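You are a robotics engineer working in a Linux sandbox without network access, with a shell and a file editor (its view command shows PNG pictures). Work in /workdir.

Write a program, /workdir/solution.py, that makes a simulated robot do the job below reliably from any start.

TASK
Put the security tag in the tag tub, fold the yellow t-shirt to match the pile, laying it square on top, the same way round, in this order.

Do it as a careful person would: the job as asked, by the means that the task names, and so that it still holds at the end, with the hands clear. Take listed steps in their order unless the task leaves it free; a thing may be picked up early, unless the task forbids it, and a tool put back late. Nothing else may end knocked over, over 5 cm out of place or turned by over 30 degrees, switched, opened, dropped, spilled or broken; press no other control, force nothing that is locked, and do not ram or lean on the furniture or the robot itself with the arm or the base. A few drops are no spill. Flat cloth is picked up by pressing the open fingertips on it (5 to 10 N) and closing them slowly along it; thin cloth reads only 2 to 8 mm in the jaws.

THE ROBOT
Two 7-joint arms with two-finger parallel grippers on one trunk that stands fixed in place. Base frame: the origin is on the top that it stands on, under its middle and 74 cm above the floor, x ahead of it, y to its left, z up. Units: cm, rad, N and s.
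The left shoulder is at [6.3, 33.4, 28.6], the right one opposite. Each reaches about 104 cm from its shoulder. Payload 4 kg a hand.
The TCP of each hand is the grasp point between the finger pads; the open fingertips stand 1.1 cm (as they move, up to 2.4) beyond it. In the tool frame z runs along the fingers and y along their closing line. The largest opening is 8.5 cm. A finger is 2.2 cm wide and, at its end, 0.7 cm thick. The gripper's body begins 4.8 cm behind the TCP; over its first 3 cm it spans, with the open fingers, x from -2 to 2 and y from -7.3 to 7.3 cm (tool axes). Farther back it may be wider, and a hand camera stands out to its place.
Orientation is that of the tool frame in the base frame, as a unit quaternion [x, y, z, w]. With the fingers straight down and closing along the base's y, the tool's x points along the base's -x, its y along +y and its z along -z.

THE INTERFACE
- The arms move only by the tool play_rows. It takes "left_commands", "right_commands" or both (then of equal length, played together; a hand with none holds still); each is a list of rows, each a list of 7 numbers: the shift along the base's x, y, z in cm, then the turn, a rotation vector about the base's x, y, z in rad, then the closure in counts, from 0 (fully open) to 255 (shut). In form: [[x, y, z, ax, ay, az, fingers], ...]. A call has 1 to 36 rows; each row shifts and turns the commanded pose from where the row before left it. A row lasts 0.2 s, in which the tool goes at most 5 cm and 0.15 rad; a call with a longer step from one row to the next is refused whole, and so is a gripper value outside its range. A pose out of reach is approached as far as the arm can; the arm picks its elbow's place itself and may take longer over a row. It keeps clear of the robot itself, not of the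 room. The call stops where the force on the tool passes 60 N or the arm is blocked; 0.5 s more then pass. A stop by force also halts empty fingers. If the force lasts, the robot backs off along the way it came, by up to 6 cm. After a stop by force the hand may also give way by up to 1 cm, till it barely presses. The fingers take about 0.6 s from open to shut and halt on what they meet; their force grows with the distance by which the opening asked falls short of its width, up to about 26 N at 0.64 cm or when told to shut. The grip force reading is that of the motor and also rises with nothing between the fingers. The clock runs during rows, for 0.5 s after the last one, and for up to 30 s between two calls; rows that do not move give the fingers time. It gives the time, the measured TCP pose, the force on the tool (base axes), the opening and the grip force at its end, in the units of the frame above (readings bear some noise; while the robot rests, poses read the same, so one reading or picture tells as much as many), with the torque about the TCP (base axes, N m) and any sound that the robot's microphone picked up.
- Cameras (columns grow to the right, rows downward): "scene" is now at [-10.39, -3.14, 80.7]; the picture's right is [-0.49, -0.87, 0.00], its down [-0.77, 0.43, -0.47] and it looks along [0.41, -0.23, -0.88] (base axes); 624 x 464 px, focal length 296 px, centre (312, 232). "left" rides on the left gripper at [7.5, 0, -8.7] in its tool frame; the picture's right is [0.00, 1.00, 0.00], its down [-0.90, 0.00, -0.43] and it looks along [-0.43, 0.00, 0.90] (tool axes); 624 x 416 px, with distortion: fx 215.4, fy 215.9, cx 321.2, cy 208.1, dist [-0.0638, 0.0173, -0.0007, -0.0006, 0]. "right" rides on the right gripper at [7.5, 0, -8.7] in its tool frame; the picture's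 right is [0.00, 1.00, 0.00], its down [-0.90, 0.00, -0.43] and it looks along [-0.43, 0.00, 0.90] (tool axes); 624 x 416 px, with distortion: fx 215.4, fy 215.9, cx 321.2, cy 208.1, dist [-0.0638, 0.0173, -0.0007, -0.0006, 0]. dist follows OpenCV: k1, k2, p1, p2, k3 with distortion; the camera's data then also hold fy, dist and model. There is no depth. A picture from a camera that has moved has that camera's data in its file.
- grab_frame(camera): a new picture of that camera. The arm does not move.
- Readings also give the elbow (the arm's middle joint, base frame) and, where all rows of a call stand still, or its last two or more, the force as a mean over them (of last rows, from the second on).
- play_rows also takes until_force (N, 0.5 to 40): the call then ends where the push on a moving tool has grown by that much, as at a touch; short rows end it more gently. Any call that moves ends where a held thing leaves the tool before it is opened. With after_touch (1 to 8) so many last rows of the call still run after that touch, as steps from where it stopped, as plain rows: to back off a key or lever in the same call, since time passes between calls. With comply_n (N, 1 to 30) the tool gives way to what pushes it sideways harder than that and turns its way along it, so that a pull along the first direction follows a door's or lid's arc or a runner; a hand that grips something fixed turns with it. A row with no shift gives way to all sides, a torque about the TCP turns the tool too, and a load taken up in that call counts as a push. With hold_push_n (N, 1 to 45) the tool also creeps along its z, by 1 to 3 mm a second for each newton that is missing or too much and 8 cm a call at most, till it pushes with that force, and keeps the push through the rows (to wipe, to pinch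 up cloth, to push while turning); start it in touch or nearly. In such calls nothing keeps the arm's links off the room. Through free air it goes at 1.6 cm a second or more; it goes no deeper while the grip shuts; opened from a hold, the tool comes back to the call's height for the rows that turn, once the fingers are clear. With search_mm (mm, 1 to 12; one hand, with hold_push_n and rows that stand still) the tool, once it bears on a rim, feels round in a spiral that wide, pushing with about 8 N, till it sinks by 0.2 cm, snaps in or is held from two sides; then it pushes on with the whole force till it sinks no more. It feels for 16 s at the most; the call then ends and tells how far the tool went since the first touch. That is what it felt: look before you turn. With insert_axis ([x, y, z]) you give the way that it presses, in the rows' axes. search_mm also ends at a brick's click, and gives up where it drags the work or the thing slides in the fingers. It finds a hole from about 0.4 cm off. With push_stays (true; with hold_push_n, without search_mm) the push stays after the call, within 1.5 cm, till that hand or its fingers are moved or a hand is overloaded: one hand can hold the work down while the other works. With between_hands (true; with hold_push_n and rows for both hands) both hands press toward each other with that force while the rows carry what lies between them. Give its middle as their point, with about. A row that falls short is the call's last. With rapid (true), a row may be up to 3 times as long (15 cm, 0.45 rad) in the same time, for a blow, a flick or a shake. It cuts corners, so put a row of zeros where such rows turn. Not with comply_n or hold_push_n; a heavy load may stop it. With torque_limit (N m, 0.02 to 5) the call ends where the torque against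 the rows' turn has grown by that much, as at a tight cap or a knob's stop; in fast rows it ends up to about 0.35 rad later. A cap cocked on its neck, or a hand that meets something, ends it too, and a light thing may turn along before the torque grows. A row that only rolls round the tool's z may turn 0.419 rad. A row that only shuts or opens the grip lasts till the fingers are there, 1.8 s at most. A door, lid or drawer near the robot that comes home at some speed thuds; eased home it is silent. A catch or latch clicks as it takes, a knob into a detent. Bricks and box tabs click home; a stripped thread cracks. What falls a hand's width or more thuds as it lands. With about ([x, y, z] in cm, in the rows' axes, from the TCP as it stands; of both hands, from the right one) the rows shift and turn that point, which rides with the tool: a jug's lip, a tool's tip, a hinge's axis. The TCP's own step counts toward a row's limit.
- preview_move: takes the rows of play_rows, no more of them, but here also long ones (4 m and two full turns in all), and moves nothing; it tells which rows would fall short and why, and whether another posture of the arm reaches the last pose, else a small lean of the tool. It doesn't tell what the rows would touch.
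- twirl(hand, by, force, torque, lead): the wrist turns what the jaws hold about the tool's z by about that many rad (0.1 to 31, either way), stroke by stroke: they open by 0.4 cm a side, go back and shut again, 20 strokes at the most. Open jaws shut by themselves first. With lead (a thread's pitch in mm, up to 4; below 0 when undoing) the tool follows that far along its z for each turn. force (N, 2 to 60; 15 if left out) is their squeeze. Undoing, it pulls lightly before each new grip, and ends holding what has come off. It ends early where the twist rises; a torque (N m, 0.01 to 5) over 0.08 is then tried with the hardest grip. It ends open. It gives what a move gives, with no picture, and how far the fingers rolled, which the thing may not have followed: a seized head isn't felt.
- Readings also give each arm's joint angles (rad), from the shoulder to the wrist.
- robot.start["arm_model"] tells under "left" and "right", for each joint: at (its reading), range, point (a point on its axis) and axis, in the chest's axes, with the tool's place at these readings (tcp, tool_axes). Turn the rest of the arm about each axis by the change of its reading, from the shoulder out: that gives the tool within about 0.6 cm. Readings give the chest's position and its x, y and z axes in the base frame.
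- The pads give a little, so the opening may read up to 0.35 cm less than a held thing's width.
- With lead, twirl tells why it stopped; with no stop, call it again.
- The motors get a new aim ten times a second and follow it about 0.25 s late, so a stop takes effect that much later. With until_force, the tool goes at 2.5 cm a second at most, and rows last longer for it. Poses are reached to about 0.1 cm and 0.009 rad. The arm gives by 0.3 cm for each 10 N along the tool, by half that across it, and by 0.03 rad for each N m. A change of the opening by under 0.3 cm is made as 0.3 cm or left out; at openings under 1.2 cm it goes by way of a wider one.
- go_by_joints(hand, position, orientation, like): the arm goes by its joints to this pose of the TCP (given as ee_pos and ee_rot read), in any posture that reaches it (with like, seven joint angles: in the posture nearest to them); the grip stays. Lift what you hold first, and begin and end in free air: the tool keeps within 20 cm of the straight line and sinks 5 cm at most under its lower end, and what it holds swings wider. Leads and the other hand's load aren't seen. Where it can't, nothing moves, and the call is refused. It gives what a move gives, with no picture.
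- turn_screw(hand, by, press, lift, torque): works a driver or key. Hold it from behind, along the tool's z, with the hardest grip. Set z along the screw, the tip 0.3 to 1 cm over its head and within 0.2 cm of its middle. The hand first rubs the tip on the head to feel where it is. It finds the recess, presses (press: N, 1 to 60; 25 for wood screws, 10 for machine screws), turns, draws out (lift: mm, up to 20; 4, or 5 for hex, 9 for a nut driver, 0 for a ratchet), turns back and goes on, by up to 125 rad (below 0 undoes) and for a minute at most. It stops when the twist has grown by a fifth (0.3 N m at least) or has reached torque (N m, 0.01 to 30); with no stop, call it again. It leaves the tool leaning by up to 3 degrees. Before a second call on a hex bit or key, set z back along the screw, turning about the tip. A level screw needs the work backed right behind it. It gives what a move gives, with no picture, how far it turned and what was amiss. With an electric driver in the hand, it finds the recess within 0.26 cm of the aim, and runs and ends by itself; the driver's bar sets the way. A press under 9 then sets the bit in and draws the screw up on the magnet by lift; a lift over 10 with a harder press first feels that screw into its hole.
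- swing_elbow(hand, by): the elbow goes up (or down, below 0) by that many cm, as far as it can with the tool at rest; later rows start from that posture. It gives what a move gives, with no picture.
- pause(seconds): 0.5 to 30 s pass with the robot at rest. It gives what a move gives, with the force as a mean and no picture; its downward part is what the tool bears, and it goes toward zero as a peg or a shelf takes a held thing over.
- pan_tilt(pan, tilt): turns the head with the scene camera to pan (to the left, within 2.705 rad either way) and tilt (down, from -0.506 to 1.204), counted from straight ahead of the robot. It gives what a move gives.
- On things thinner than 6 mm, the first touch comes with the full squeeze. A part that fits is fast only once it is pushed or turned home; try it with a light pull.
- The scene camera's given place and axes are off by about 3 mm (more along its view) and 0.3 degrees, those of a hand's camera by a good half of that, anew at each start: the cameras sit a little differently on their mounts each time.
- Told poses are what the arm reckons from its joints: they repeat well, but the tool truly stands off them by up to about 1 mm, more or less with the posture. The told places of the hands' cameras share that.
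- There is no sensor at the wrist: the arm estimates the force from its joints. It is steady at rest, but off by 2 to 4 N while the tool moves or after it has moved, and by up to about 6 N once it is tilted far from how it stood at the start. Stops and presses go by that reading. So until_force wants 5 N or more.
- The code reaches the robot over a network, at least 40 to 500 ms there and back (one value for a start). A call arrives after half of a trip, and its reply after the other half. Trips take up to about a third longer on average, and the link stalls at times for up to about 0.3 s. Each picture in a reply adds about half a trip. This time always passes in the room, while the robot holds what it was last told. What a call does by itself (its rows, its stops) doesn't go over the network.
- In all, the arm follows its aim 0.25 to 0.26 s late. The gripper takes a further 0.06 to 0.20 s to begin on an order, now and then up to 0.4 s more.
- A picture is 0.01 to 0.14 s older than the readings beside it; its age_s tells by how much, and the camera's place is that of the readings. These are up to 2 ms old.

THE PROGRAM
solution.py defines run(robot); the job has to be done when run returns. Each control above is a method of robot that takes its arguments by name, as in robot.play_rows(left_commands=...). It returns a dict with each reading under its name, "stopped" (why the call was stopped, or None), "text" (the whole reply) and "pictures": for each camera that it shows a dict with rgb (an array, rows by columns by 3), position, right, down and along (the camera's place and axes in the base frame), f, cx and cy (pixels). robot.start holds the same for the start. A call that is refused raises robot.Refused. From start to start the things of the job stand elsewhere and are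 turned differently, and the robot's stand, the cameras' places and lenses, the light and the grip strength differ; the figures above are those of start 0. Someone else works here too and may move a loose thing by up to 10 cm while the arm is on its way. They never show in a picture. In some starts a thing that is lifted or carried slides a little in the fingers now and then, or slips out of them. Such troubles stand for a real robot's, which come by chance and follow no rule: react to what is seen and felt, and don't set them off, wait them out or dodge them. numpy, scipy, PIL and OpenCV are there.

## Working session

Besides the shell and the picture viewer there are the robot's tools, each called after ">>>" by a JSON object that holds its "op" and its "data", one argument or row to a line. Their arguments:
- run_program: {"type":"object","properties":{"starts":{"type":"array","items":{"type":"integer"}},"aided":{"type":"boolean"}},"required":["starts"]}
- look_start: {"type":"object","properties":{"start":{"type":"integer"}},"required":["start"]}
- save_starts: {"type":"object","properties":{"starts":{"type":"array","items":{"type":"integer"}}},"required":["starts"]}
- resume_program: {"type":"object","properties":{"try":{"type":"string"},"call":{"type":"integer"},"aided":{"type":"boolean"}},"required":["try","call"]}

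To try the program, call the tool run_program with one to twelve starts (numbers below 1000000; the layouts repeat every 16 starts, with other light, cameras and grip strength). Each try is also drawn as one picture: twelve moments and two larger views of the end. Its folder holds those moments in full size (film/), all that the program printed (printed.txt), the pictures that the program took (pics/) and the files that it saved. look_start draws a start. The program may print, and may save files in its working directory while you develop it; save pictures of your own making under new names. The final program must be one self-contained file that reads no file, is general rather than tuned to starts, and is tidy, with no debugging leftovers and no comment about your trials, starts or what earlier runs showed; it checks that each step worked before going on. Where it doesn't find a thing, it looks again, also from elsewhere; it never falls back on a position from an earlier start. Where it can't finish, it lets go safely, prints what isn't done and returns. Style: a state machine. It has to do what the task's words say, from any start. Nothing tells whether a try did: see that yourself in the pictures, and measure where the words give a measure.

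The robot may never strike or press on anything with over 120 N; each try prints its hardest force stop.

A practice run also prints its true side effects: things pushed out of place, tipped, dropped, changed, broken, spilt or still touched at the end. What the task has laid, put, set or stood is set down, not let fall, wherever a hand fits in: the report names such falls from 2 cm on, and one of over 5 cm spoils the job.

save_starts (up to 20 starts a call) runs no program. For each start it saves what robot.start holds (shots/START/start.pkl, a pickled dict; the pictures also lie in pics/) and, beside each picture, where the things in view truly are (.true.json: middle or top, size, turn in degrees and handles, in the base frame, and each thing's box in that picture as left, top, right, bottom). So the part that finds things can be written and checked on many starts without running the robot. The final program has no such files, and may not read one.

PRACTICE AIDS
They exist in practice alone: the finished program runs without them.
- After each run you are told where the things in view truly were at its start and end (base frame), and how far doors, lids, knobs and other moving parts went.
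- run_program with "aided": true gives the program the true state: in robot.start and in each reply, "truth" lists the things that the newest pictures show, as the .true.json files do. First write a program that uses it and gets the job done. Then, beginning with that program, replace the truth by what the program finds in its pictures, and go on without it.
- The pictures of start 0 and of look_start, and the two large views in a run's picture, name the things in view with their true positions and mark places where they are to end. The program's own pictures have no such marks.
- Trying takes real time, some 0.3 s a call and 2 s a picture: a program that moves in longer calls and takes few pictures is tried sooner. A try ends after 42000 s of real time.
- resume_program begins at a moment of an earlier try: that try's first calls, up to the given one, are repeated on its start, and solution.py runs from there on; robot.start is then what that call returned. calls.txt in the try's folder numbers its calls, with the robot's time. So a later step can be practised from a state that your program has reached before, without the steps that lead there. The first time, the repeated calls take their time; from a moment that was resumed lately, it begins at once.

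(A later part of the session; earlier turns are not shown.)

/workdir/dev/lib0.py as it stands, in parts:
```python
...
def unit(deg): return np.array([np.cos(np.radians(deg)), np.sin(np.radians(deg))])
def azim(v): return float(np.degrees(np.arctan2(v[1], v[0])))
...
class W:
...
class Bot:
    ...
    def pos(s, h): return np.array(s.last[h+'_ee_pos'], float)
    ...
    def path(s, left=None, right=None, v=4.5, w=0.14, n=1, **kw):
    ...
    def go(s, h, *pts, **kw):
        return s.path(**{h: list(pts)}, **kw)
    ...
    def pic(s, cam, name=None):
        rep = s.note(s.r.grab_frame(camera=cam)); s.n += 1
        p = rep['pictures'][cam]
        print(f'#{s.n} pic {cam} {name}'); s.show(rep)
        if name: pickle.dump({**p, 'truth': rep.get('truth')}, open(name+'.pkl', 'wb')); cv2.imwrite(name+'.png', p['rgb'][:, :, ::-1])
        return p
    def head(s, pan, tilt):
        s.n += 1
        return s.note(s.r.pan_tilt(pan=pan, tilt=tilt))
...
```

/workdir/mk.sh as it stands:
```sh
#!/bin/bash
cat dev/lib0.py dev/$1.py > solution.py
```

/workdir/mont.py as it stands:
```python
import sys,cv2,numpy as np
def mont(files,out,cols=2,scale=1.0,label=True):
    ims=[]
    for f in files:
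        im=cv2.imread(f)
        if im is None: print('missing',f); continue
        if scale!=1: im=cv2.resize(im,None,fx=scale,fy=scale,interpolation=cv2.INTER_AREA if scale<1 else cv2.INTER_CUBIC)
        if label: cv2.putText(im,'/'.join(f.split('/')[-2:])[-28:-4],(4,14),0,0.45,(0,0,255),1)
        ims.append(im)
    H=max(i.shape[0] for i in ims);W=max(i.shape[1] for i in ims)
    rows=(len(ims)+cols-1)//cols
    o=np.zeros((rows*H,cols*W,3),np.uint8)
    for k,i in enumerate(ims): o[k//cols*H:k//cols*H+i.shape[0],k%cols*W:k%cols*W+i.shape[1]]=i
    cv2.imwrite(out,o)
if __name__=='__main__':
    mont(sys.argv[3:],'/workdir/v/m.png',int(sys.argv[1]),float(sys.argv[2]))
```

>>> {"op": "run_program", "data": {
  "starts": [1,2,4,6,10,13],
  "aided": true
}}

```text
start 1: the program ran to its end; ended at 27 s after 14 calls; force stops 0; side effects: security tag was dropped, not set down; security tag was let fall 10 cm into its place; picture: runs/006_start1/film.png
truly, at the start (base frame, cm): security tag middle [22.1, -16.5, 1.1], turned 68.0 degrees; tag tub top [22.4, -28.5, 0.4], turned 173.0 degrees; yellow t-shirt middle [19.4, 19.7, 2.8], its own corners (two of the hem, then the upper outer ends) [[16.0, 26.7, 0.2], [23.6, 20.7, 0.1], [11.6, 15.8, 0.1], [14.5, 19.4, 3.7]], the middle of its top edge [15.2, 18.3, 2.9], 22% lying open; tag tub middle [22.4, -28.5, 2.5], turned 173.0 degrees
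truly, at the end (base frame, cm): tag tub top [22.4, -28.5, 0.4], turned 173.0 degrees; yellow t-shirt middle [19.4, 19.7, 2.8], its own corners (two of the hem, then the upper outer ends) [[16.0, 26.7, 0.2], [23.6, 20.7, 0.1], [11.6, 15.8, 0.1], [14.5, 19.4, 3.7]], the middle of its top edge [15.2, 18.3, 2.9], 22% lying open; folded yellow t-shirt middle [9.9, 51.8, 5.2], turned 75.0 degrees; folded yellow t-shirt middle [9.8, 53.1, 3.1], turned 76.0 degrees; folded yellow t-shirt middle [9.2, 52.4, 1.0], turned 73.0 degrees
wall 1798421617.1939173
pile [ 3.37653415 53.47413167  5.        ]
#1 t=7.8 rows=35 real=19 l [2.44, 60.88, 27.91] [277.0, -0.0, -0.0] F[0.2, 0.2, -0.1] w8.51 r [21.92, -16.55, 21.88] [248.0, 0.0, -0.0] F[-0.3, 0.2, 0.5] w8.51
     hem [[16.0, 26.7, 0.2], [23.6, 20.7, 0.1]] slv [[11.6, 15.8, 0.1], [14.5, 19.4, 3.7]] neck [15.2, 18.3, 2.9] top 7.9 open 0.22
t: 7.8
left_ee_pos: [2.44, 60.88, 27.91]
left_ee_rot: [0.662, 0.749, -0.001, 0.0]
left_force: [0.2, 0.2, -0.1]
left_ft_torque: [0.16, 0.09, 0.02]
left_grip_width: 8.51
left_finger_force: 0.1
left_joint angles: [-0.97, -0.054, 0.703, 1.997, 0.038, 1.189, -0.037]
left_elbow: [4.42, 31.8, 70.59]
right_ee_pos: [21.92, -16.55, 21.88]
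right_ee_rot: [0.828, 0.56, -0.001, 0.002]
right_force: [-0.3, 0.2, 0.5]
right_ft_torque: [0.08, 0.02, 0.02]
right_grip_width: 8.51
right_finger_force: 0.0
right_joint angles: [1.449, -0.106, 0.599, 2.257, 0.075, 0.976, 0.293]
right_elbow: [6.1, -37.11, 70.5]
left joints allow a turn about the tool's z of: [3.142, -2.967]
right joints allow a turn about the tool's z of: [3.316, -4.189]
chest position: [-0.01, -0.01, 28.58]
chest axes: [[1.0, 0.0, 0.0], [0.0, 1.0, 0.0], [0.0, 0.0, 1.0]]
head pan, tilt: [-0.15, 1.138]
#2 pic left pile
#3 pic right tag
security tag [22.1, -16.5, 1.1] 68.0
tag tub None 173.0
yellow t-shirt [19.4, 19.7, 2.8] None
tag tub [22.4, -28.5, 2.5] 173.0
folded yellow t-shirt [9.9, 51.8, 5.2] 75.0
folded yellow t-shirt [9.8, 53.1, 3.1] 76.0
folded yellow t-shirt [9.2, 52.4, 1.0] 73.0
#4 t=14.8 rows=6 real=19 r [22.14, -16.4, 2.74] [248.0, 0.0, -0.0] F[-1.6, -0.5, 2.1] w5.53
#5 pic right tag2
#6 t=16.9 rows=1 real=5 r [22.14, -16.4, 2.72] [248.0, 0.0, -0.0] F[-1.0, -0.6, 1.0] w2.2
#7 t=18.5 rows=3 real=5 r [22.05, -16.39, 14.03] [248.0, 0.0, 0.0] F[-0.9, 1.6, 0.0] w2.2
#8 pic right tag3
#9 t=20.8 rows=6 real=7 r [22.53, -28.55, 13.72] [248.0, 0.0, 0.0] F[-2.7, 0.6, 0.8] w2.2
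#10 t=22.0 rows=1 real=4 r [22.52, -28.54, 13.72] [248.0, 0.0, 0.0] F[-2.7, 0.8, 0.8] w4.48
#11 t=23.1 rows=2 real=2 r [22.53, -28.49, 20.02] [248.0, 0.0, 0.0] F[-1.2, 1.0, -1.5] w4.48
#12 pic right tub
#13 t=26.5 rows=11 real=6 r [19.96, 19.66, 23.91] [180.0, -0.0, 0.0] F[-0.5, 0.7, -0.5] w4.48
#14 pic right shirt
wall 1798421698.1844862

start 2: the program ran to its end; ended at 19 s after 14 calls; force stops 0; side effects: none; picture: runs/006_start2/film.png
truly, at the start (base frame, cm): security tag middle [2.0, 23.0, 1.1], turned -79.0 degrees; tag tub top [19.3, 26.7, 0.4], turned 119.0 degrees; yellow t-shirt middle [26.5, -10.7, 2.8], its own corners (two of the hem, then the upper outer ends) [[30.4, -17.5, 0.2], [22.5, -12.1, 0.1], [34.0, -6.3, 0.1], [31.5, -10.1, 3.6]], the middle of its top edge [30.6, -9.1, 2.9], 22% lying open; tag tub middle [19.3, 26.7, 2.5], turned 119.0 degrees
truly, at the end (base frame, cm): security tag middle [2.0, 23.0, 1.1], turned -79.0 degrees; tag tub top [19.3, 26.7, 0.4], turned 119.0 degrees; yellow t-shirt middle [26.5, -10.7, 2.8], its own corners (two of the hem, then the upper outer ends) [[30.4, -17.5, 0.2], [22.5, -12.1, 0.1], [34.0, -6.3, 0.1], [31.5, -10.1, 3.6]], the middle of its top edge [30.6, -9.1, 2.9], 22% lying open; folded yellow t-shirt middle [25.8, -51.8, 5.2], turned -104.0 degrees; folded yellow t-shirt middle [25.9, -53.1, 3.1], turned -103.0 degrees; folded yellow t-shirt middle [26.5, -52.5, 1.0], turned -106.0 degrees; tag tub middle [19.3, 26.7, 2.5], turned 119.0 degrees
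wall 1798421615.4647622
pile [ 25.6938354  -43.69568903   5.        ]
#1 t=7.2 rows=33 real=18 l [15.91, 22.98, 22.07] [101.0, 0.0, -0.0] F[1.3, -1.2, -1.0] w8.51 r [30.53, -46.51, 27.88] [151.0, 0.0, 0.0] F[-0.1, 0.3, 0.1] w8.51
     hem [[30.4, -17.5, 0.2], [22.5, -12.1, 0.1]] slv [[34.0, -6.3, 0.1], [31.5, -10.1, 3.6]] neck [30.6, -9.1, 2.9] top 7.9 open 0.22
t: 7.2
left_ee_pos: [15.91, 22.98, 22.07]
left_ee_rot: [0.77, -0.638, 0.001, 0.0]
left_force: [1.3, -1.2, -1.0]
left_ft_torque: [0.3, 0.25, 0.0]
left_grip_width: 8.51
left_finger_force: 0.0
left_joint angles: [1.655, -0.429, 0.538, 2.423, 0.243, 1.103, 0.113]
left_elbow: [8.09, 50.12, 67.01]
right_ee_pos: [30.53, -46.51, 27.88]
right_ee_rot: [0.969, -0.249, 0.001, -0.001]
right_force: [-0.1, 0.3, 0.1]
right_ft_torque: [0.07, 0.22, 0.06]
right_grip_width: 8.51
right_finger_force: 0.2
right_joint angles: [0.162, -0.056, 0.648, 2.0, 0.031, 1.185, -0.03]
right_elbow: [4.21, -34.01, 70.6]
left joints allow a turn about the tool's z of: [0.524, -3.491]
right joints allow a turn about the tool's z of: [2.967, -3.142]
chest position: [0.01, 0.01, 28.56]
chest axes: [[1.0, 0.0, 0.0], [0.0, 1.0, 0.0], [0.0, 0.0, 1.0]]
head pan, tilt: [-0.183, 1.101]
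#2 pic right pile
#3 pic left tag
security tag [2.0, 23.0, 1.1] -79.0
tag tub None 119.0
yellow t-shirt [26.5, -10.7, 2.8] None
tag tub [19.3, 26.7, 2.5] 119.0
folded yellow t-shirt [25.8, -51.8, 5.2] -104.0
folded yellow t-shirt [25.9, -53.1, 3.1] -103.0
folded yellow t-shirt [26.5, -52.5, 1.0] -106.0
#4 t=9.2 rows=7 real=5 l [11.94, 22.96, 19.19] [101.0, 0.0, -0.0] F[-0.3, -0.2, -0.9] w7.04
#5 pic left tag2
#6 t=10.8 rows=1 real=3 l [11.95, 22.95, 19.19] [101.0, 0.0, -0.0] F[-0.3, -0.4, -0.6] w0.0
#7 t=12.1 rows=2 real=4 l [11.89, 22.97, 18.99] [101.0, -0.0, 0.0] F[-0.3, -1.0, -0.7] w0.0
#8 pic left tag3
#9 t=13.6 rows=6 real=4 l [12.25, 23.1, 18.73] [101.0, -0.0, 0.0] F[0.8, -0.6, 0.0] w0.0
#10 t=15.0 rows=1 real=4 l [12.25, 23.1, 18.73] [101.0, -0.0, 0.0] F[1.0, -0.4, 0.0] w4.55
#11 t=15.8 rows=1 real=2 l [12.29, 23.1, 20.06] [101.0, 0.0, 0.0] F[1.7, -1.5, -0.8] w4.55
#12 pic left tub
#13 t=18.6 rows=10 real=7 l [26.53, -10.73, 23.86] [180.0, -0.0, -0.0] F[0.6, -1.8, 0.5] w4.55
#14 pic left shirt
wall 1798421673.1614912

start 4: the program ran to its end; ended at 26 s after 14 calls; force stops 0; side effects: security tag was dropped, not set down; security tag was let fall 6 cm into its place; picture: runs/006_start4/film.png
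truly, at the start (base frame, cm): security tag middle [0.9, 10.7, 1.1], turned 146.0 degrees; tag tub top [19.9, 19.1, 0.4], turned -90.0 degrees; yellow t-shirt middle [18.9, -13.1, 2.8], its own corners (two of the hem, then the upper outer ends) [[24.8, -18.1, 0.2], [15.5, -15.8, 0.1], [24.4, -6.4, 0.1], [23.3, -10.9, 3.6]], the middle of its top edge [22.2, -10.2, 2.9], 22% lying open; tag tub middle [19.9, 19.1, 2.5], turned -90.0 degrees
truly, at the end (base frame, cm): security tag middle [19.9, 19.1, 1.5], turned 145.0 degrees; tag tub top [19.9, 19.1, 0.4], turned -90.0 degrees; yellow t-shirt middle [18.9, -13.1, 2.8], its own corners (two of the hem, then the upper outer ends) [[24.8, -18.1, 0.2], [15.5, -15.8, 0.1], [24.4, -6.4, 0.1], [23.3, -10.9, 3.6]], the middle of its top edge [22.2, -10.2, 2.9], 22% lying open; folded yellow t-shirt middle [11.6, -57.5, 5.2], turned -88.0 degrees; folded yellow t-shirt middle [12.2, -58.0, 3.1], turned -87.0 degrees; folded yellow t-shirt middle [12.6, -57.5, 1.0], turned -89.0 degrees; tag tub middle [19.9, 19.1, 2.5], turned -90.0 degrees
wall 1798421616.9137254
pile [  4.00923216 -59.68352393   5.        ]
#1 t=7.8 rows=35 real=18 l [16.06, 10.64, 21.93] [146.0, 0.0, 0.0] F[0.3, 2.2, 0.1] w8.5 r [3.79, -60.82, 28.09] [86.0, -0.0, 0.0] F[-0.7, 0.1, -1.3] w8.5
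     hem [[24.8, -18.1, 0.2], [15.5, -15.8, 0.1]] slv [[24.4, -6.4, 0.1], [23.3, -10.9, 3.6]] neck [22.2, -10.2, 2.9] top 7.9 open 0.22
t: 7.8
left_ee_pos: [16.06, 10.64, 21.93]
left_ee_rot: [0.956, -0.294, 0.001, -0.001]
left_force: [0.3, 2.2, 0.1]
left_ft_torque: [-0.18, 0.05, 0.05]
left_grip_width: 8.5
left_finger_force: 0.1
left_joint angles: [1.881, -0.068, 0.702, 2.222, 0.058, 0.974, -0.616]
left_elbow: [7.4, 35.11, 70.6]
right_ee_pos: [3.79, -60.82, 28.09]
right_ee_rot: [-0.679, 0.734, 0.001, 0.0]
right_force: [-0.7, 0.1, -1.3]
right_ft_torque: [0.1, -0.07, 0.01]
right_grip_width: 8.5
right_finger_force: 0.1
right_joint angles: [-1.351, -0.04, 0.29, 1.986, 0.014, 1.196, -0.012]
right_elbow: [5.1, -31.7, 70.58]
left joints allow a turn about the tool's z of: [4.712, -2.443]
right joints allow a turn about the tool's z of: [2.967, -2.967]
chest position: [-0.01, 0.01, 28.58]
chest axes: [[1.0, 0.0, 0.0], [0.0, 1.0, 0.0], [0.0, 0.0, 1.0]]
head pan, tilt: [0.131, 1.201]
#2 pic right pile
#3 pic left tag
security tag [0.9, 10.7, 1.1] 146.0
tag tub None -90.0
yellow t-shirt [18.9, -13.1, 2.8] None
tag tub [19.9, 19.1, 2.5] -90.0
folded yellow t-shirt [11.6, -57.5, 5.2] -88.0
folded yellow t-shirt [12.2, -58.0, 3.1] -87.0
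folded yellow t-shirt [12.6, -57.5, 1.0] -89.0
#4 t=15.1 rows=8 real=18 l [0.95, 10.64, 3.26] [146.0, -0.0, -0.0] F[-0.5, 1.1, 0.2] w5.5
#5 pic left tag2
#6 t=16.7 rows=1 real=4 l [0.93, 10.65, 3.22] [146.0, 0.0, -0.0] F[-0.5, 1.5, 0.4] w2.18
#7 t=18.0 rows=3 real=3 l [0.92, 10.71, 14.03] [146.0, 0.0, -0.0] F[-0.7, 2.0, 0.8] w2.18
#8 pic left tag3
#9 t=21.3 rows=8 real=11 l [20.0, 18.99, 10.21] [146.0, -0.0, 0.0] F[-1.5, 1.7, 0.1] w1.83
#10 t=22.3 rows=1 real=3 l [19.99, 18.99, 10.2] [146.0, -0.0, 0.0] F[-1.5, 1.7, 0.3] w4.52
#11 t=23.5 rows=3 real=3 l [19.94, 19.02, 19.99] [146.0, -0.0, -0.0] F[-1.6, 1.0, 0.3] w4.52
#12 pic left tub
#13 t=26.1 rows=8 real=5 l [20.05, -13.14, 23.94] [180.0, -0.0, 0.0] F[-1.0, 1.3, -0.2] w4.52
#14 pic left shirt
wall 1798421692.9968626

start 6: the program ran to its end; ended at 21 s after 14 calls; force stops 0; side effects: security tag was dropped, not set down; security tag was let fall 10 cm into its place; picture: runs/006_start6/film.png
truly, at the start (base frame, cm): security tag middle [26.7, -7.2, 1.1], turned -71.0 degrees; tag tub top [10.1, -19.1, 0.4], turned 90.0 degrees; yellow t-shirt middle [12.0, 15.5, 2.8], its own corners (two of the hem, then the upper outer ends) [[8.3, 22.3, 0.2], [16.1, 16.7, 0.1], [4.4, 11.2, 0.1], [7.0, 15.0, 3.7]], the middle of its top edge [7.8, 13.9, 2.9], 22% lying open; tag tub middle [10.1, -19.1, 2.5], turned 90.0 degrees; folded yellow t-shirt middle [17.3, 52.0, 5.2], turned 88.0 degrees
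truly, at the end (base frame, cm): security tag middle [11.8, -17.4, 1.5], turned -64.0 degrees; tag tub top [10.1, -19.1, 0.4], turned 90.0 degrees; yellow t-shirt middle [12.0, 15.5, 2.8], its own corners (two of the hem, then the upper outer ends) [[8.3, 22.3, 0.2], [16.1, 16.7, 0.1], [4.4, 11.2, 0.1], [7.0, 15.0, 3.7]], the middle of its top edge [7.8, 13.9, 2.9], 22% lying open; folded yellow t-shirt middle [17.3, 52.0, 5.2], turned 88.0 degrees; folded yellow t-shirt middle [16.9, 52.7, 3.1], turned 90.0 degrees; folded yellow t-shirt middle [16.4, 52.3, 1.0], turned 87.0 degrees; tag tub middle [10.1, -19.1, 2.5], turned 90.0 degrees
wall 1798421617.3954487
pile [25.30601924 49.8358259   5.        ]
#1 t=6.2 rows=28 real=14 l [27.15, 51.43, 27.91] [221.0, 0.0, -0.0] F[-0.2, 0.5, 1.8] w8.51 r [26.68, -7.21, 21.82] [289.0, -0.0, 0.0] F[0.6, 0.7, -0.3] w8.51
     hem [[8.3, 22.3, 0.2], [16.1, 16.7, 0.1]] slv [[4.4, 11.2, 0.1], [7.0, 15.0, 3.7]] neck [7.8, 13.9, 2.9] top 7.9 open 0.22
t: 6.2
left_ee_pos: [27.15, 51.43, 27.91]
left_ee_rot: [0.936, 0.353, 0.0, 0.001]
left_force: [-0.2, 0.5, 1.8]
left_ft_torque: [0.02, -0.1, 0.25]
left_grip_width: 8.51
left_finger_force: 0.0
left_joint angles: [-0.494, -0.033, 0.222, 1.988, 0.007, 1.187, -0.007]
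left_elbow: [4.6, 32.91, 70.6]
right_ee_pos: [26.68, -7.21, 21.82]
right_ee_rot: [0.581, 0.814, 0.001, -0.001]
right_force: [0.6, 0.7, -0.3]
right_ft_torque: [0.07, 0.09, 0.03]
right_grip_width: 8.51
right_finger_force: 0.1
right_joint angles: [0.279, 0.232, -0.728, 1.974, 0.182, 1.0, 0.812]
right_elbow: [15.1, -31.11, 69.58]
left joints allow a turn about the tool's z of: [2.967, -2.967]
right joints allow a turn about the tool's z of: [4.014, -3.491]
chest position: [-0.01, -0.01, 28.59]
chest axes: [[1.0, 0.0, 0.0], [0.0, 1.0, 0.0], [0.0, 0.0, 1.0]]
head pan, tilt: [0.108, 1.126]
#2 pic left pile
#3 pic right tag
security tag [26.7, -7.2, 1.1] -71.0
tag tub None 90.0
yellow t-shirt [12.0, 15.5, 2.8] None
folded yellow t-shirt [17.3, 52.0, 5.2] 88.0
folded yellow t-shirt [16.9, 52.7, 3.1] 90.0
tag tub [10.1, -19.1, 2.5] 90.0
folded yellow t-shirt [16.4, 52.3, 1.0] 87.0
#4 t=8.9 rows=6 real=6 r [26.66, -7.24, 2.78] [289.0, 0.0, 0.0] F[-0.9, 0.0, 0.1] w5.47
#5 pic right tag2
#6 t=10.5 rows=1 real=4 r [26.68, -7.25, 2.81] [289.0, 0.0, 0.0] F[-0.8, -0.2, 0.1] w2.21
#7 t=12.0 rows=3 real=4 r [26.68, -7.19, 14.03] [289.0, 0.0, 0.0] F[-0.6, -0.7, 1.3] w2.21
#8 pic right tag3
#9 t=14.2 rows=8 real=8 r [12.83, -17.22, 13.92] [289.0, 0.0, 0.0] F[-0.8, -0.5, 0.9] w2.21
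#10 t=15.2 rows=1 real=4 r [12.84, -17.2, 13.92] [289.0, 0.0, 0.0] F[-0.8, -0.6, 0.9] w4.48
#11 t=16.5 rows=2 real=3 r [12.85, -17.12, 20.07] [289.0, 0.0, 1.0] F[0.8, 0.2, 1.4] w4.48
#12 pic right tub
#13 t=20.7 rows=14 real=8 r [19.99, 15.47, 23.85] [180.0, -0.0, 0.0] F[-0.3, 0.2, 0.0] w4.48
#14 pic right shirt
wall 1798421681.3393497

start 10: the program ran to its end; ended at 17 s after 14 calls; force stops 0; side effects: none; picture: runs/006_start10/film.png
truly, at the start (base frame, cm): security tag middle [36.3, -48.3, 1.1], turned -69.0 degrees; tag tub top [24.7, -52.8, 0.4], turned -5.0 degrees; yellow t-shirt middle [24.9, -24.7, 2.8], its own corners (two of the hem, then the upper outer ends) [[21.9, -17.5, 0.2], [29.1, -23.9, 0.1], [16.9, -28.2, 0.1], [19.9, -24.7, 3.7]], the middle of its top edge [20.6, -25.9, 2.9], 22% lying open; tag tub middle [24.7, -52.8, 2.5], turned -5.0 degrees; folded yellow t-shirt middle [25.7, 10.6, 5.2], turned 87.0 degrees; folded yellow t-shirt middle [25.3, 11.4, 3.1], turned 89.0 degrees; folded yellow t-shirt middle [24.8, 11.0, 1.0], turned 86.0 degrees
truly, at the end (base frame, cm): security tag middle [24.7, -52.7, 1.5], turned -69.0 degrees; tag tub top [24.7, -52.8, 0.4], turned -5.0 degrees; yellow t-shirt middle [24.9, -24.7, 2.8], its own corners (two of the hem, then the upper outer ends) [[21.9, -17.5, 0.2], [29.1, -23.9, 0.1], [16.9, -28.2, 0.1], [19.9, -24.7, 3.7]], the middle of its top edge [20.6, -25.9, 2.9], 22% lying open; folded yellow t-shirt middle [25.7, 10.6, 5.2], turned 87.0 degrees; folded yellow t-shirt middle [25.3, 11.4, 3.1], turned 89.0 degrees; folded yellow t-shirt middle [24.8, 11.0, 1.0], turned 86.0 degrees; tag tub middle [24.7, -52.8, 2.5], turned -5.0 degrees
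wall 1798421617.4657085
pile [22.92340546 11.29900726  5.        ]
#1 t=3.8 rows=16 real=9 l [23.26, 11.0, 27.93] [128.0, -0.0, -0.0] F[-0.4, 0.6, 0.4] w8.52 r [36.24, -48.25, 21.93] [111.0, -0.0, -0.0] F[-0.1, -0.7, -0.5] w8.52
     hem [[21.9, -17.5, 0.2], [29.1, -23.9, 0.1]] slv [[16.9, -28.2, 0.1], [19.9, -24.7, 3.7]] neck [20.6, -25.9, 2.9] top 7.9 open 0.22
t: 3.8
left_ee_pos: [23.26, 11.0, 27.93]
left_ee_rot: [0.899, -0.438, 0.0, 0.001]
left_force: [-0.4, 0.6, 0.4]
left_ft_torque: [-0.07, -0.15, 0.14]
left_grip_width: 8.52
left_finger_force: 0.0
left_joint angles: [0.833, -0.026, -0.065, 1.981, -0.003, 1.185, 0.009]
left_elbow: [5.59, 34.21, 70.6]
right_ee_pos: [36.24, -48.25, 21.93]
right_ee_rot: [0.825, -0.566, 0.0, 0.002]
right_force: [-0.1, -0.7, -0.5]
right_ft_torque: [0.06, -0.12, -0.24]
right_grip_width: 8.52
right_finger_force: 0.0
right_joint angles: [-0.293, 0.176, 0.202, 1.972, -0.038, 0.997, -0.689]
right_elbow: [12.99, -35.68, 69.99]
left joints allow a turn about the tool's z of: [2.967, -2.967]
right joints allow a turn about the tool's z of: [2.443, -3.84]
chest position: [0.01, -0.0, 28.57]
chest axes: [[1.0, 0.0, 0.0], [0.0, 1.0, 0.0], [0.0, 0.0, 1.0]]
head pan, tilt: [-0.782, 1.169]
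#2 pic left pile
#3 pic right tag
security tag [36.3, -48.3, 1.1] -69.0
tag tub None -5.0
yellow t-shirt [24.9, -24.7, 2.8] None
folded yellow t-shirt [25.7, 10.6, 5.2] 87.0
tag tub [24.7, -52.8, 2.5] -5.0
folded yellow t-shirt [25.3, 11.4, 3.1] 89.0
folded yellow t-shirt [24.8, 11.0, 1.0] 86.0
#4 t=5.8 rows=6 real=4 r [36.26, -48.31, 2.67] [111.0, 0.0, 0.0] F[0.3, -0.3, -0.3] w5.48
#5 pic right tag2
#6 t=7.1 rows=1 real=4 r [36.27, -48.31, 2.71] [111.0, 0.0, 0.0] F[0.2, -0.2, -0.2] w2.2
#7 t=8.4 rows=3 real=5 r [36.3, -48.35, 14.03] [111.0, 0.0, 0.0] F[0.3, 0.1, -0.4] w2.2
#8 pic right tag3
#9 t=11.1 rows=6 real=7 r [24.77, -52.85, 3.25] [111.0, 0.0, -0.0] F[-1.1, 1.2, -1.1] w2.2
#10 t=13.0 rows=1 real=6 r [24.69, -52.77, 3.27] [111.0, 0.0, 0.0] F[-1.7, 0.3, -1.3] w4.48
#11 t=14.4 rows=4 real=4 r [24.61, -52.65, 19.98] [111.0, 0.0, -0.0] F[0.0, -0.8, -2.5] w4.48
#12 pic right tub
#13 t=16.9 rows=9 real=5 r [24.86, -24.63, 23.99] [180.0, 0.0, -0.0] F[0.7, 1.0, -0.2] w4.48
#14 pic right shirt
wall 1798421670.718872

start 13: the program ran to its end; ended at 21 s after 14 calls; force stops 0; side effects: security tag was dropped, not set down; security tag was let fall 9 cm into its place; picture: runs/006_start13/film.png
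truly, at the start (base frame, cm): security tag middle [31.8, -20.4, 1.1], turned -60.0 degrees; tag tub top [10.1, -19.1, 0.4], turned 90.0 degrees; yellow t-shirt middle [19.6, 8.5, 2.8], its own corners (two of the hem, then the upper outer ends) [[12.6, 11.9, 0.2], [22.3, 11.9, 0.1], [15.9, 0.6, 0.1], [15.9, 5.2, 3.6]], the middle of its top edge [17.2, 4.8, 2.9], 22% lying open
truly, at the end (base frame, cm): security tag middle [26.0, -10.4, 1.1], turned -109.0 degrees; tag tub top [10.1, -19.1, 0.4], turned 90.0 degrees; yellow t-shirt middle [19.6, 8.5, 2.8], its own corners (two of the hem, then the upper outer ends) [[12.6, 11.9, 0.2], [22.3, 11.9, 0.1], [15.9, 0.6, 0.1], [15.9, 5.2, 3.6]], the middle of its top edge [17.2, 4.8, 2.9], 22% lying open; folded yellow t-shirt middle [6.2, 59.0, 5.2], turned 59.0 degrees; folded yellow t-shirt middle [6.4, 59.4, 3.1], turned 60.0 degrees; folded yellow t-shirt middle [5.7, 59.2, 1.0], turned 58.0 degrees; tag tub middle [10.1, -19.1, 2.5], turned 90.0 degrees
wall 1798421617.1581676
pile [ 2.03378389 55.63420552  5.        ]
#1 t=7.6 rows=35 real=20 l [1.17, 60.72, 27.84] [280.0, 0.0, -0.0] F[0.5, -0.2, 0.4] w8.53 r [31.78, -20.26, 22.12] [120.0, 0.0, -0.0] F[2.5, -0.6, -0.4] w8.53
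     hem [[12.6, 11.9, 0.2], [22.3, 11.9, 0.1]] slv [[15.9, 0.6, 0.1], [15.9, 5.2, 3.6]] neck [17.2, 4.8, 2.9] top 7.9 open 0.22
t: 7.6
left_ee_pos: [1.17, 60.72, 27.84]
left_ee_rot: [0.641, 0.767, -0.001, 0.002]
left_force: [0.5, -0.2, 0.4]
left_ft_torque: [0.11, -0.05, -0.06]
left_grip_width: 8.53
left_finger_force: 0.1
left_joint angles: [-1.422, -0.031, 0.321, 1.988, 0.009, 1.187, -0.01]
left_elbow: [5.3, 31.89, 70.61]
right_ee_pos: [31.78, -20.26, 22.12]
right_ee_rot: [0.867, -0.499, 0.001, 0.001]
right_force: [2.5, -0.6, -0.4]
right_ft_torque: [0.31, 0.05, 0.15]
right_grip_width: 8.53
right_finger_force: 0.0
right_joint angles: [-0.148, 0.099, -0.649, 2.082, 0.073, 0.983, -1.583]
right_elbow: [9.59, -34.2, 70.5]
left joints allow a turn about the tool's z of: [2.967, -2.967]
right joints allow a turn about the tool's z of: [1.396, -6.109]
chest position: [-0.01, 0.0, 28.58]
chest axes: [[1.0, 0.0, 0.0], [0.0, 1.0, 0.0], [0.0, 0.0, 1.0]]
head pan, tilt: [-0.251, 1.072]
#2 pic left pile
#3 pic right tag
security tag [31.8, -20.4, 1.1] -60.0
tag tub None 90.0
yellow t-shirt [19.6, 8.5, 2.8] None
folded yellow t-shirt [6.2, 59.0, 5.2] 59.0
folded yellow t-shirt [6.4, 59.4, 3.1] 60.0
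folded yellow t-shirt [5.7, 59.2, 1.0] 58.0
tag tub [10.1, -19.1, 2.5] 90.0
#4 t=9.6 rows=6 real=4 r [31.84, -20.43, 2.67] [120.0, -0.0, 0.0] F[-0.4, -0.3, 0.4] w5.48
#5 pic right tag2
#6 t=11.4 rows=1 real=4 r [31.85, -20.44, 2.71] [120.0, -0.0, -0.0] F[-0.5, -0.3, 0.3] w2.19
#7 t=12.6 rows=3 real=4 r [31.8, -20.41, 14.04] [120.0, -0.0, -0.0] F[1.7, -0.6, -1.0] w2.19
#8 pic right tag3
#9 t=15.9 rows=8 real=15 r [15.64, -19.41, 14.08] [120.0, -0.0, -0.0] F[3.0, -1.7, 0.5] w2.19
#10 t=17.1 rows=1 real=3 r [15.64, -19.41, 14.08] [120.0, -0.0, -0.0] F[3.0, -1.6, 0.6] w4.48
#11 t=18.6 rows=2 real=3 r [15.61, -19.37, 19.98] [120.0, 0.0, -0.0] F[0.2, 0.0, -1.2] w4.48
#12 pic right tub
#13 t=21.2 rows=8 real=5 r [20.02, 8.5, 23.98] [180.0, -0.0, -0.0] F[0.9, -1.9, -0.9] w4.48
#14 pic right shirt
wall 1798421686.7955484
```

```bash
cd /workdir; grep -H -E "wall|STOP|Refused|Error" runs/0{06,07,08,09,10,11}*/printed.txt
```

```text
runs/006_start1/printed.txt:wall 1798421617.1939173
runs/006_start1/printed.txt:wall 1798421698.1844862
runs/006_start10/printed.txt:wall 1798421617.4657085
runs/006_start10/printed.txt:wall 1798421670.718872
runs/006_start13/printed.txt:wall 1798421617.1581676
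runs/006_start13/printed.txt:wall 1798421686.7955484
runs/006_start2/printed.txt:wall 1798421615.4647622
runs/006_start2/printed.txt:wall 1798421673.1614912
runs/006_start4/printed.txt:wall 1798421616.9137254
runs/006_start4/printed.txt:wall 1798421692.9968626
runs/006_start6/printed.txt:wall 1798421617.3954487
runs/006_start6/printed.txt:wall 1798421681.3393497grep: runs/007*/printed.txt: No such file or directory
grep: runs/008*/printed.txt: No such file or directory
grep: runs/009*/printed.txt: No such file or directory
grep: runs/010*/printed.txt: No such file or directory
grep: runs/011*/printed.txt: No such file or directory
```

>>> {"op": "save_starts", "data": {
  "starts": [30,46,62,78,94,110,126,142,158,174,190]
}}

```text
shots/30: start.pkl, pics/000_scene.true.json, pics/000_right.true.json, pics/000_left.true.json
shots/46: start.pkl, pics/000_scene.true.json, pics/000_right.true.json, pics/000_left.true.json
shots/62: start.pkl, pics/000_scene.true.json, pics/000_right.true.json, pics/000_left.true.json
shots/78: start.pkl, pics/000_scene.true.json, pics/000_right.true.json, pics/000_left.true.json
shots/94: start.pkl, pics/000_scene.true.json, pics/000_right.true.json, pics/000_left.true.json
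shots/110: start.pkl, pics/000_scene.true.json, pics/000_right.true.json, pics/000_left.true.json
shots/126: start.pkl, pics/000_scene.true.json, pics/000_right.true.json, pics/000_left.true.json
shots/142: start.pkl, pics/000_scene.true.json, pics/000_right.true.json, pics/000_left.true.json
shots/158: start.pkl, pics/000_scene.true.json, pics/000_right.true.json, pics/000_left.true.json
shots/174: start.pkl, pics/000_scene.true.json, pics/000_right.true.json, pics/000_left.true.json
shots/190: start.pkl, pics/000_scene.true.json, pics/000_right.true.json, pics/000_left.true.json
```

```bash
cd /workdir; python3 - <<'E'
import pickle,json
for s in [14,30,46,62,78,94,110,126,142,158,174,190]:
    d=pickle.load(open(f'shots/{s}/start.pkl','rb'))
    t=json.load(open(f'shots/{s}/pics/000_scene.true.json'))
    print(s,d['pictures']['scene']['f'],d['pictures']['left']['f'],d['pictures']['scene']['position'],d['left_ee_pos'],[x['centre'] for x in t['things'] if 'centre' in x])
E
python3 mont.py 4 0.6 shots/{14,30,46,62,78,94,110,126,142,158,174,190}/pics/000_scene.png
```

```text
14 309.3 215.4 [-10.11   1.06  80.31] [43.53, 32.64, 29.4] [[12.3, 15.7, 1.1], [19.3, -6.1, 2.8], [24.9, 24.1, 2.5]]
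30 273.5 215.4 [-10.44   0.5   80.  ] [41.51, 35.09, 35.23] [[12.3, 15.7, 1.1], [19.3, -6.1, 2.8], [24.9, 24.1, 2.5]]
46 314.9 215.4 [-10.46   0.79  79.99] [45.31, 30.08, 31.65] [[12.3, 15.7, 1.1], [19.3, -6.1, 2.8], [24.9, 24.1, 2.5]]
62 233.0 215.4 [-10.7   -1.8   79.98] [44.98, 30.61, 29.14] [[12.3, 15.7, 1.1], [19.3, -6.1, 2.8], [24.9, 24.1, 2.5]]
78 240.6 215.4 [-11.     2.51  80.  ] [44.33, 31.47, 34.27] [[12.3, 15.7, 1.1], [19.3, -6.1, 2.8], [24.9, 24.1, 2.5]]
94 252.9 215.4 [-10.58  -1.37  80.  ] [49.03, 46.24, 30.81] [[12.3, 15.7, 1.1], [19.3, -6.1, 2.8], [24.9, 24.1, 2.5], [28.7, -44.5, 5.2]]
110 253.4 215.4 [-9.53  0.59 80.77] [53.02, 44.99, 28.21] [[12.3, 15.7, 1.1], [19.3, -6.1, 2.8], [24.9, 24.1, 2.5]]
126 303.4 215.4 [-9.61  1.06 80.75] [45.17, 30.29, 31.7] [[12.3, 15.7, 1.1], [19.3, -6.1, 2.8], [24.9, 24.1, 2.5]]
142 293.7 215.4 [-9.55  0.22 80.73] [44.77, 30.83, 28.81] [[12.3, 15.7, 1.1], [19.3, -6.1, 2.8], [24.9, 24.1, 2.5]]
158 291.7 215.4 [-10.33   1.63  80.24] [39.37, 37.47, 33.96] [[12.3, 15.7, 1.1], [19.3, -6.1, 2.8], [24.9, 24.1, 2.5]]
174 321.3 215.4 [-10.05   0.8   80.33] [50.08, 46.61, 29.82] [[12.3, 15.7, 1.1], [19.3, -6.1, 2.8], [24.9, 24.1, 2.5]]
190 277.7 215.4 [-9.89  0.66 80.45] [44.36, 31.41, 35.77] [[12.3, 15.7, 1.1], [19.3, -6.1, 2.8], [24.9, 24.1, 2.5]]
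```

View /workdir/v/m.png

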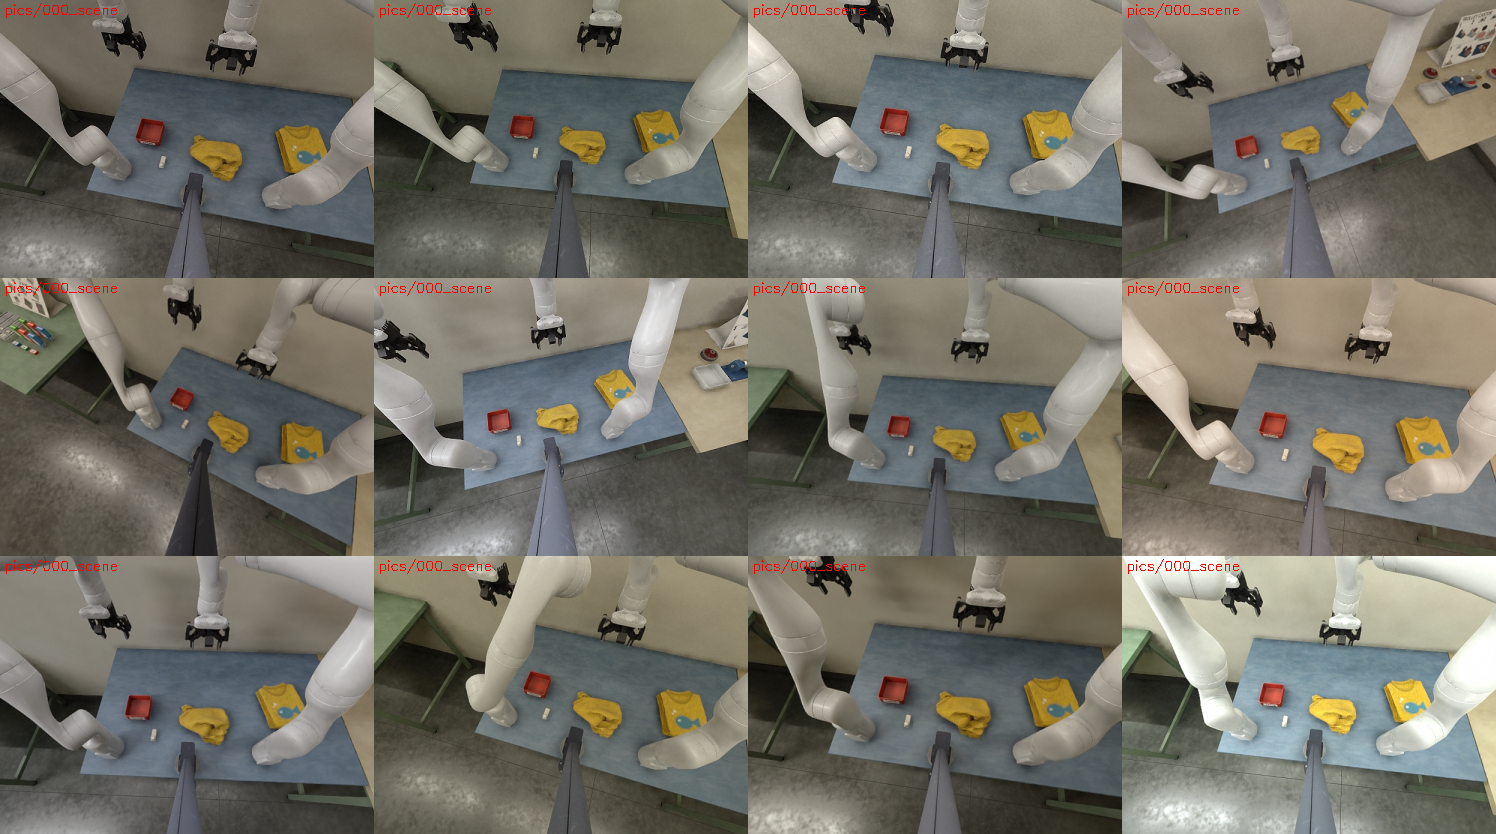

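```bash
cd /workdir; cat >> dev/lib0.py <<'E'

import builtins
def print(*a, **k):
    with open('log.txt', 'a') as f: builtins.print(*a, **k, file=f)
FS = [309.3,273.5,314.9,233.0,240.6,252.9,253.4,303.4,293.7,291.7,321.3,277.7]
def variant(robot):
    return int(np.argmin(np.abs(np.array(FS)-robot.start['pictures']['scene']['f'])))
def project(p,P):
    P=np.asarray(P,float); d=P-np.asarray(p['position'])
    z=d@np.asarray(p['along']); z=np.where(z>1e-3,z,1e-3)
    x=d@np.asarray(p['right'])/z; y=d@np.asarray(p['down'])/z
    if 'dist' in p:
        k1,k2,p1,p2,k3=p['dist']; r=x*x+y*y; g=1+k1*r+k2*r*r+k3*r**3
        x,y=x*g+2*p1*x*y+p2*(r+2*x*x), y*g+p1*(r+2*y*y)+2*p2*x*y
    return np.stack([p['cx']+p['f']*x,p['cy']+p.get('fy',p['f'])*y],-1)
def yellow_pts(p, c, r, z=0.8):
    g = np.arange(-r, r+.01, .25); X, Y = np.meshgrid(g, g); k = X*X+Y*Y <= r*r
    P = np.stack([X[k]+c[0], Y[k]+c[1], np.full(k.sum(), z)], 1)
    uv = np.round(project(p, P)-.5).astype(int); H, Wd = p['rgb'].shape[:2]
    ok = (uv[:,0]>=0)&(uv[:,0]<Wd)&(uv[:,1]>=0)&(uv[:,1]<H); P, uv = P[ok], uv[ok]
    c3 = p['rgb'][uv[:,1], uv[:,0]].astype(float)
    return P[(c3[:,2] < 0.55*c3[:,0]) & (c3[:,1] > 0.55*c3[:,0])][:, :2]
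def inward(p, c):
    Q = yellow_pts(p, c, 5.0)
    if len(Q) < 10: return None
    return azim(Q.mean(0)-np.asarray(c)[:2])
def pinch(b, spots, g0=110, push=6, zt=2.45):
    b.path(**{h: [W((*xy, 9), yaw=yaw, g=g0, lean=lean), W(z=3.5), W(z=zt)] for h, (xy, yaw, lean) in spots.items()})
    b.path(**{h: W(g=255) for h in spots}, n=5, hold_push_n=push)
E
cat > dev/e6.py <<'E'
def run(robot):
    k = variant(robot); b = Bot(robot); print('variant', k)
    out = k % 4 != 3
    p1 = [(26.6,2.0),(26.2,1.3),(27.1,2.0)][k % 3]
    b.path(left=[W((*p1,9),yaw=60,g=100), W(z=3.5), W(z=2.35)], right=[W((35,-38,30),yaw=180)])
    b.path(left=W(g=255), n=5, hold_push_n=6)
    x0 = 26 if out else 47; s = 1 if out else -1
    b.go('left', W((27,0,25)), W((x0,-6,52),yaw=10), W(), n=[5,7,6])
    c = np.array(b.sh['own_corners']); print('azimuth', azim(c[3]-c[0]))
    b.go('left', W((x0+2*s,-6,44)), W((x0+13*s,-6,33)), W((x0+23*s,-6,20)), W((x0+28*s,-6,7)), W(g=120), W(z=16), W((38,28,30),yaw=150), v=3.5, n=[1,1,1,1,3,1,1])
    b.head(0,1.1)
    p = b.pic('scene','a0')
    c = np.array(b.sh['own_corners'])
    b.go('left', W((c[3][0]+4*s,-6,20),yaw=180)); b.pic('left','a1')
    d = inward(p, c[3]); d = 0 if d is None else d
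    pinch(b, {'left': (c[3][:2]+1.3*unit(d), d+180, (0,0))})
    b.pic('left','a2')
    b.go('left', W(d=(0,5,9)), W(d=(0,5,2), lean=(0,-15)))
    p = b.pic('scene','a3')
    c = np.array(b.sh['own_corners'])
    d = inward(p, c[0]); d = 0 if d is None else d
    pinch(b, {'right': (c[0][:2]+1.3*unit(d), d+180, (0,0))})
    b.pic('right','a4')
    X = 21; yS = 8; dv = [30,31,32][k % 3]
    b.path(left=[W((28,yS-2,26),yaw=110,lean=(0,0)), W((X,yS,50),yaw=90), W()], right=[W((28,yS-dv+3,20),yaw=250), W((X,yS-dv,43),yaw=270), W()], v=4, n=[1,1,4])
    b.pic('scene','a5')
    lay = [(3,44),(14,35),(26,24),(36,13),(42,5)]
    b.path(left=[W((X+dx,yS,z)) for dx,z in lay[:-1]]+[W((X+39,yS,4))],
           right=[W((X+dx,yS-dv,z-7)) for dx,z in lay[:-2]]+[W((X+30,yS-dv,8)), W((X+32,yS-dv,3.2))], v=3.5)
    b.pic('scene','a6')
    if k in (0,1,2,3):
        b.path(left=[W(g=170), W(d=(0,2,8))], right=[W(g=170), W(d=(1,-2,8))], n=[3,2])
        b.path(left=W((40,30,28),yaw=150), right=W((42,-6,30),yaw=180))
        b.pic('right','a7')
        b.go('right', W((40,-38,30)))
        b.pic('scene','a8')
        return
    fh = [5,6.5,8,9.5][k % 4]
    L, R = b.pos('left'), b.pos('right')
    def arc(P, d, s):
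        return [W(P+(s*d*0.3,0,0.45*d), z=2.6+0.5*d), W(P+(s*d*0.9,0,0), z=2.6+0.7*d), W(P+(s*d*1.5,0,0), z=2.8+0.5*d), W(P+(s*(2*d-1.5),0,0), z=3.6)]
    b.path(left=arc(L,11.5,-1), right=arc(R,fh-1,-1), v=3)
    b.path(left=[W(g=175,d=(-1,0,0)), W(d=(-2,0,6)), W((36,28,26))], right=[W(g=175,d=(-1,0,0)), W(d=(-2,0,6)), W((36,-36,26))], n=[3,2,1])
    p = b.pic('scene','a7')
    c = np.array(b.sh['own_corners'])
    pinch(b, {'left': (c[2][:2]+(1.0,-1.2), 90, (0,0)), 'right': (c[1][:2]+(1.0,1.3), 270, (0,0))})
    L, R = b.pos('left'), b.pos('right')
    b.path(left=arc(L,11.5,1), right=arc(R,fh-1,1), v=3)
    b.path(left=[W(g=175,d=(1,0,0)), W(d=(2,0,6)), W((36,28,26))], right=[W(g=175,d=(1,0,0)), W(d=(2,0,6)), W((40,-6,24),yaw=180)], n=[3,2,1])
    b.pic('right','a8')
E
./mk.sh e6
```

```text
(no output)
```

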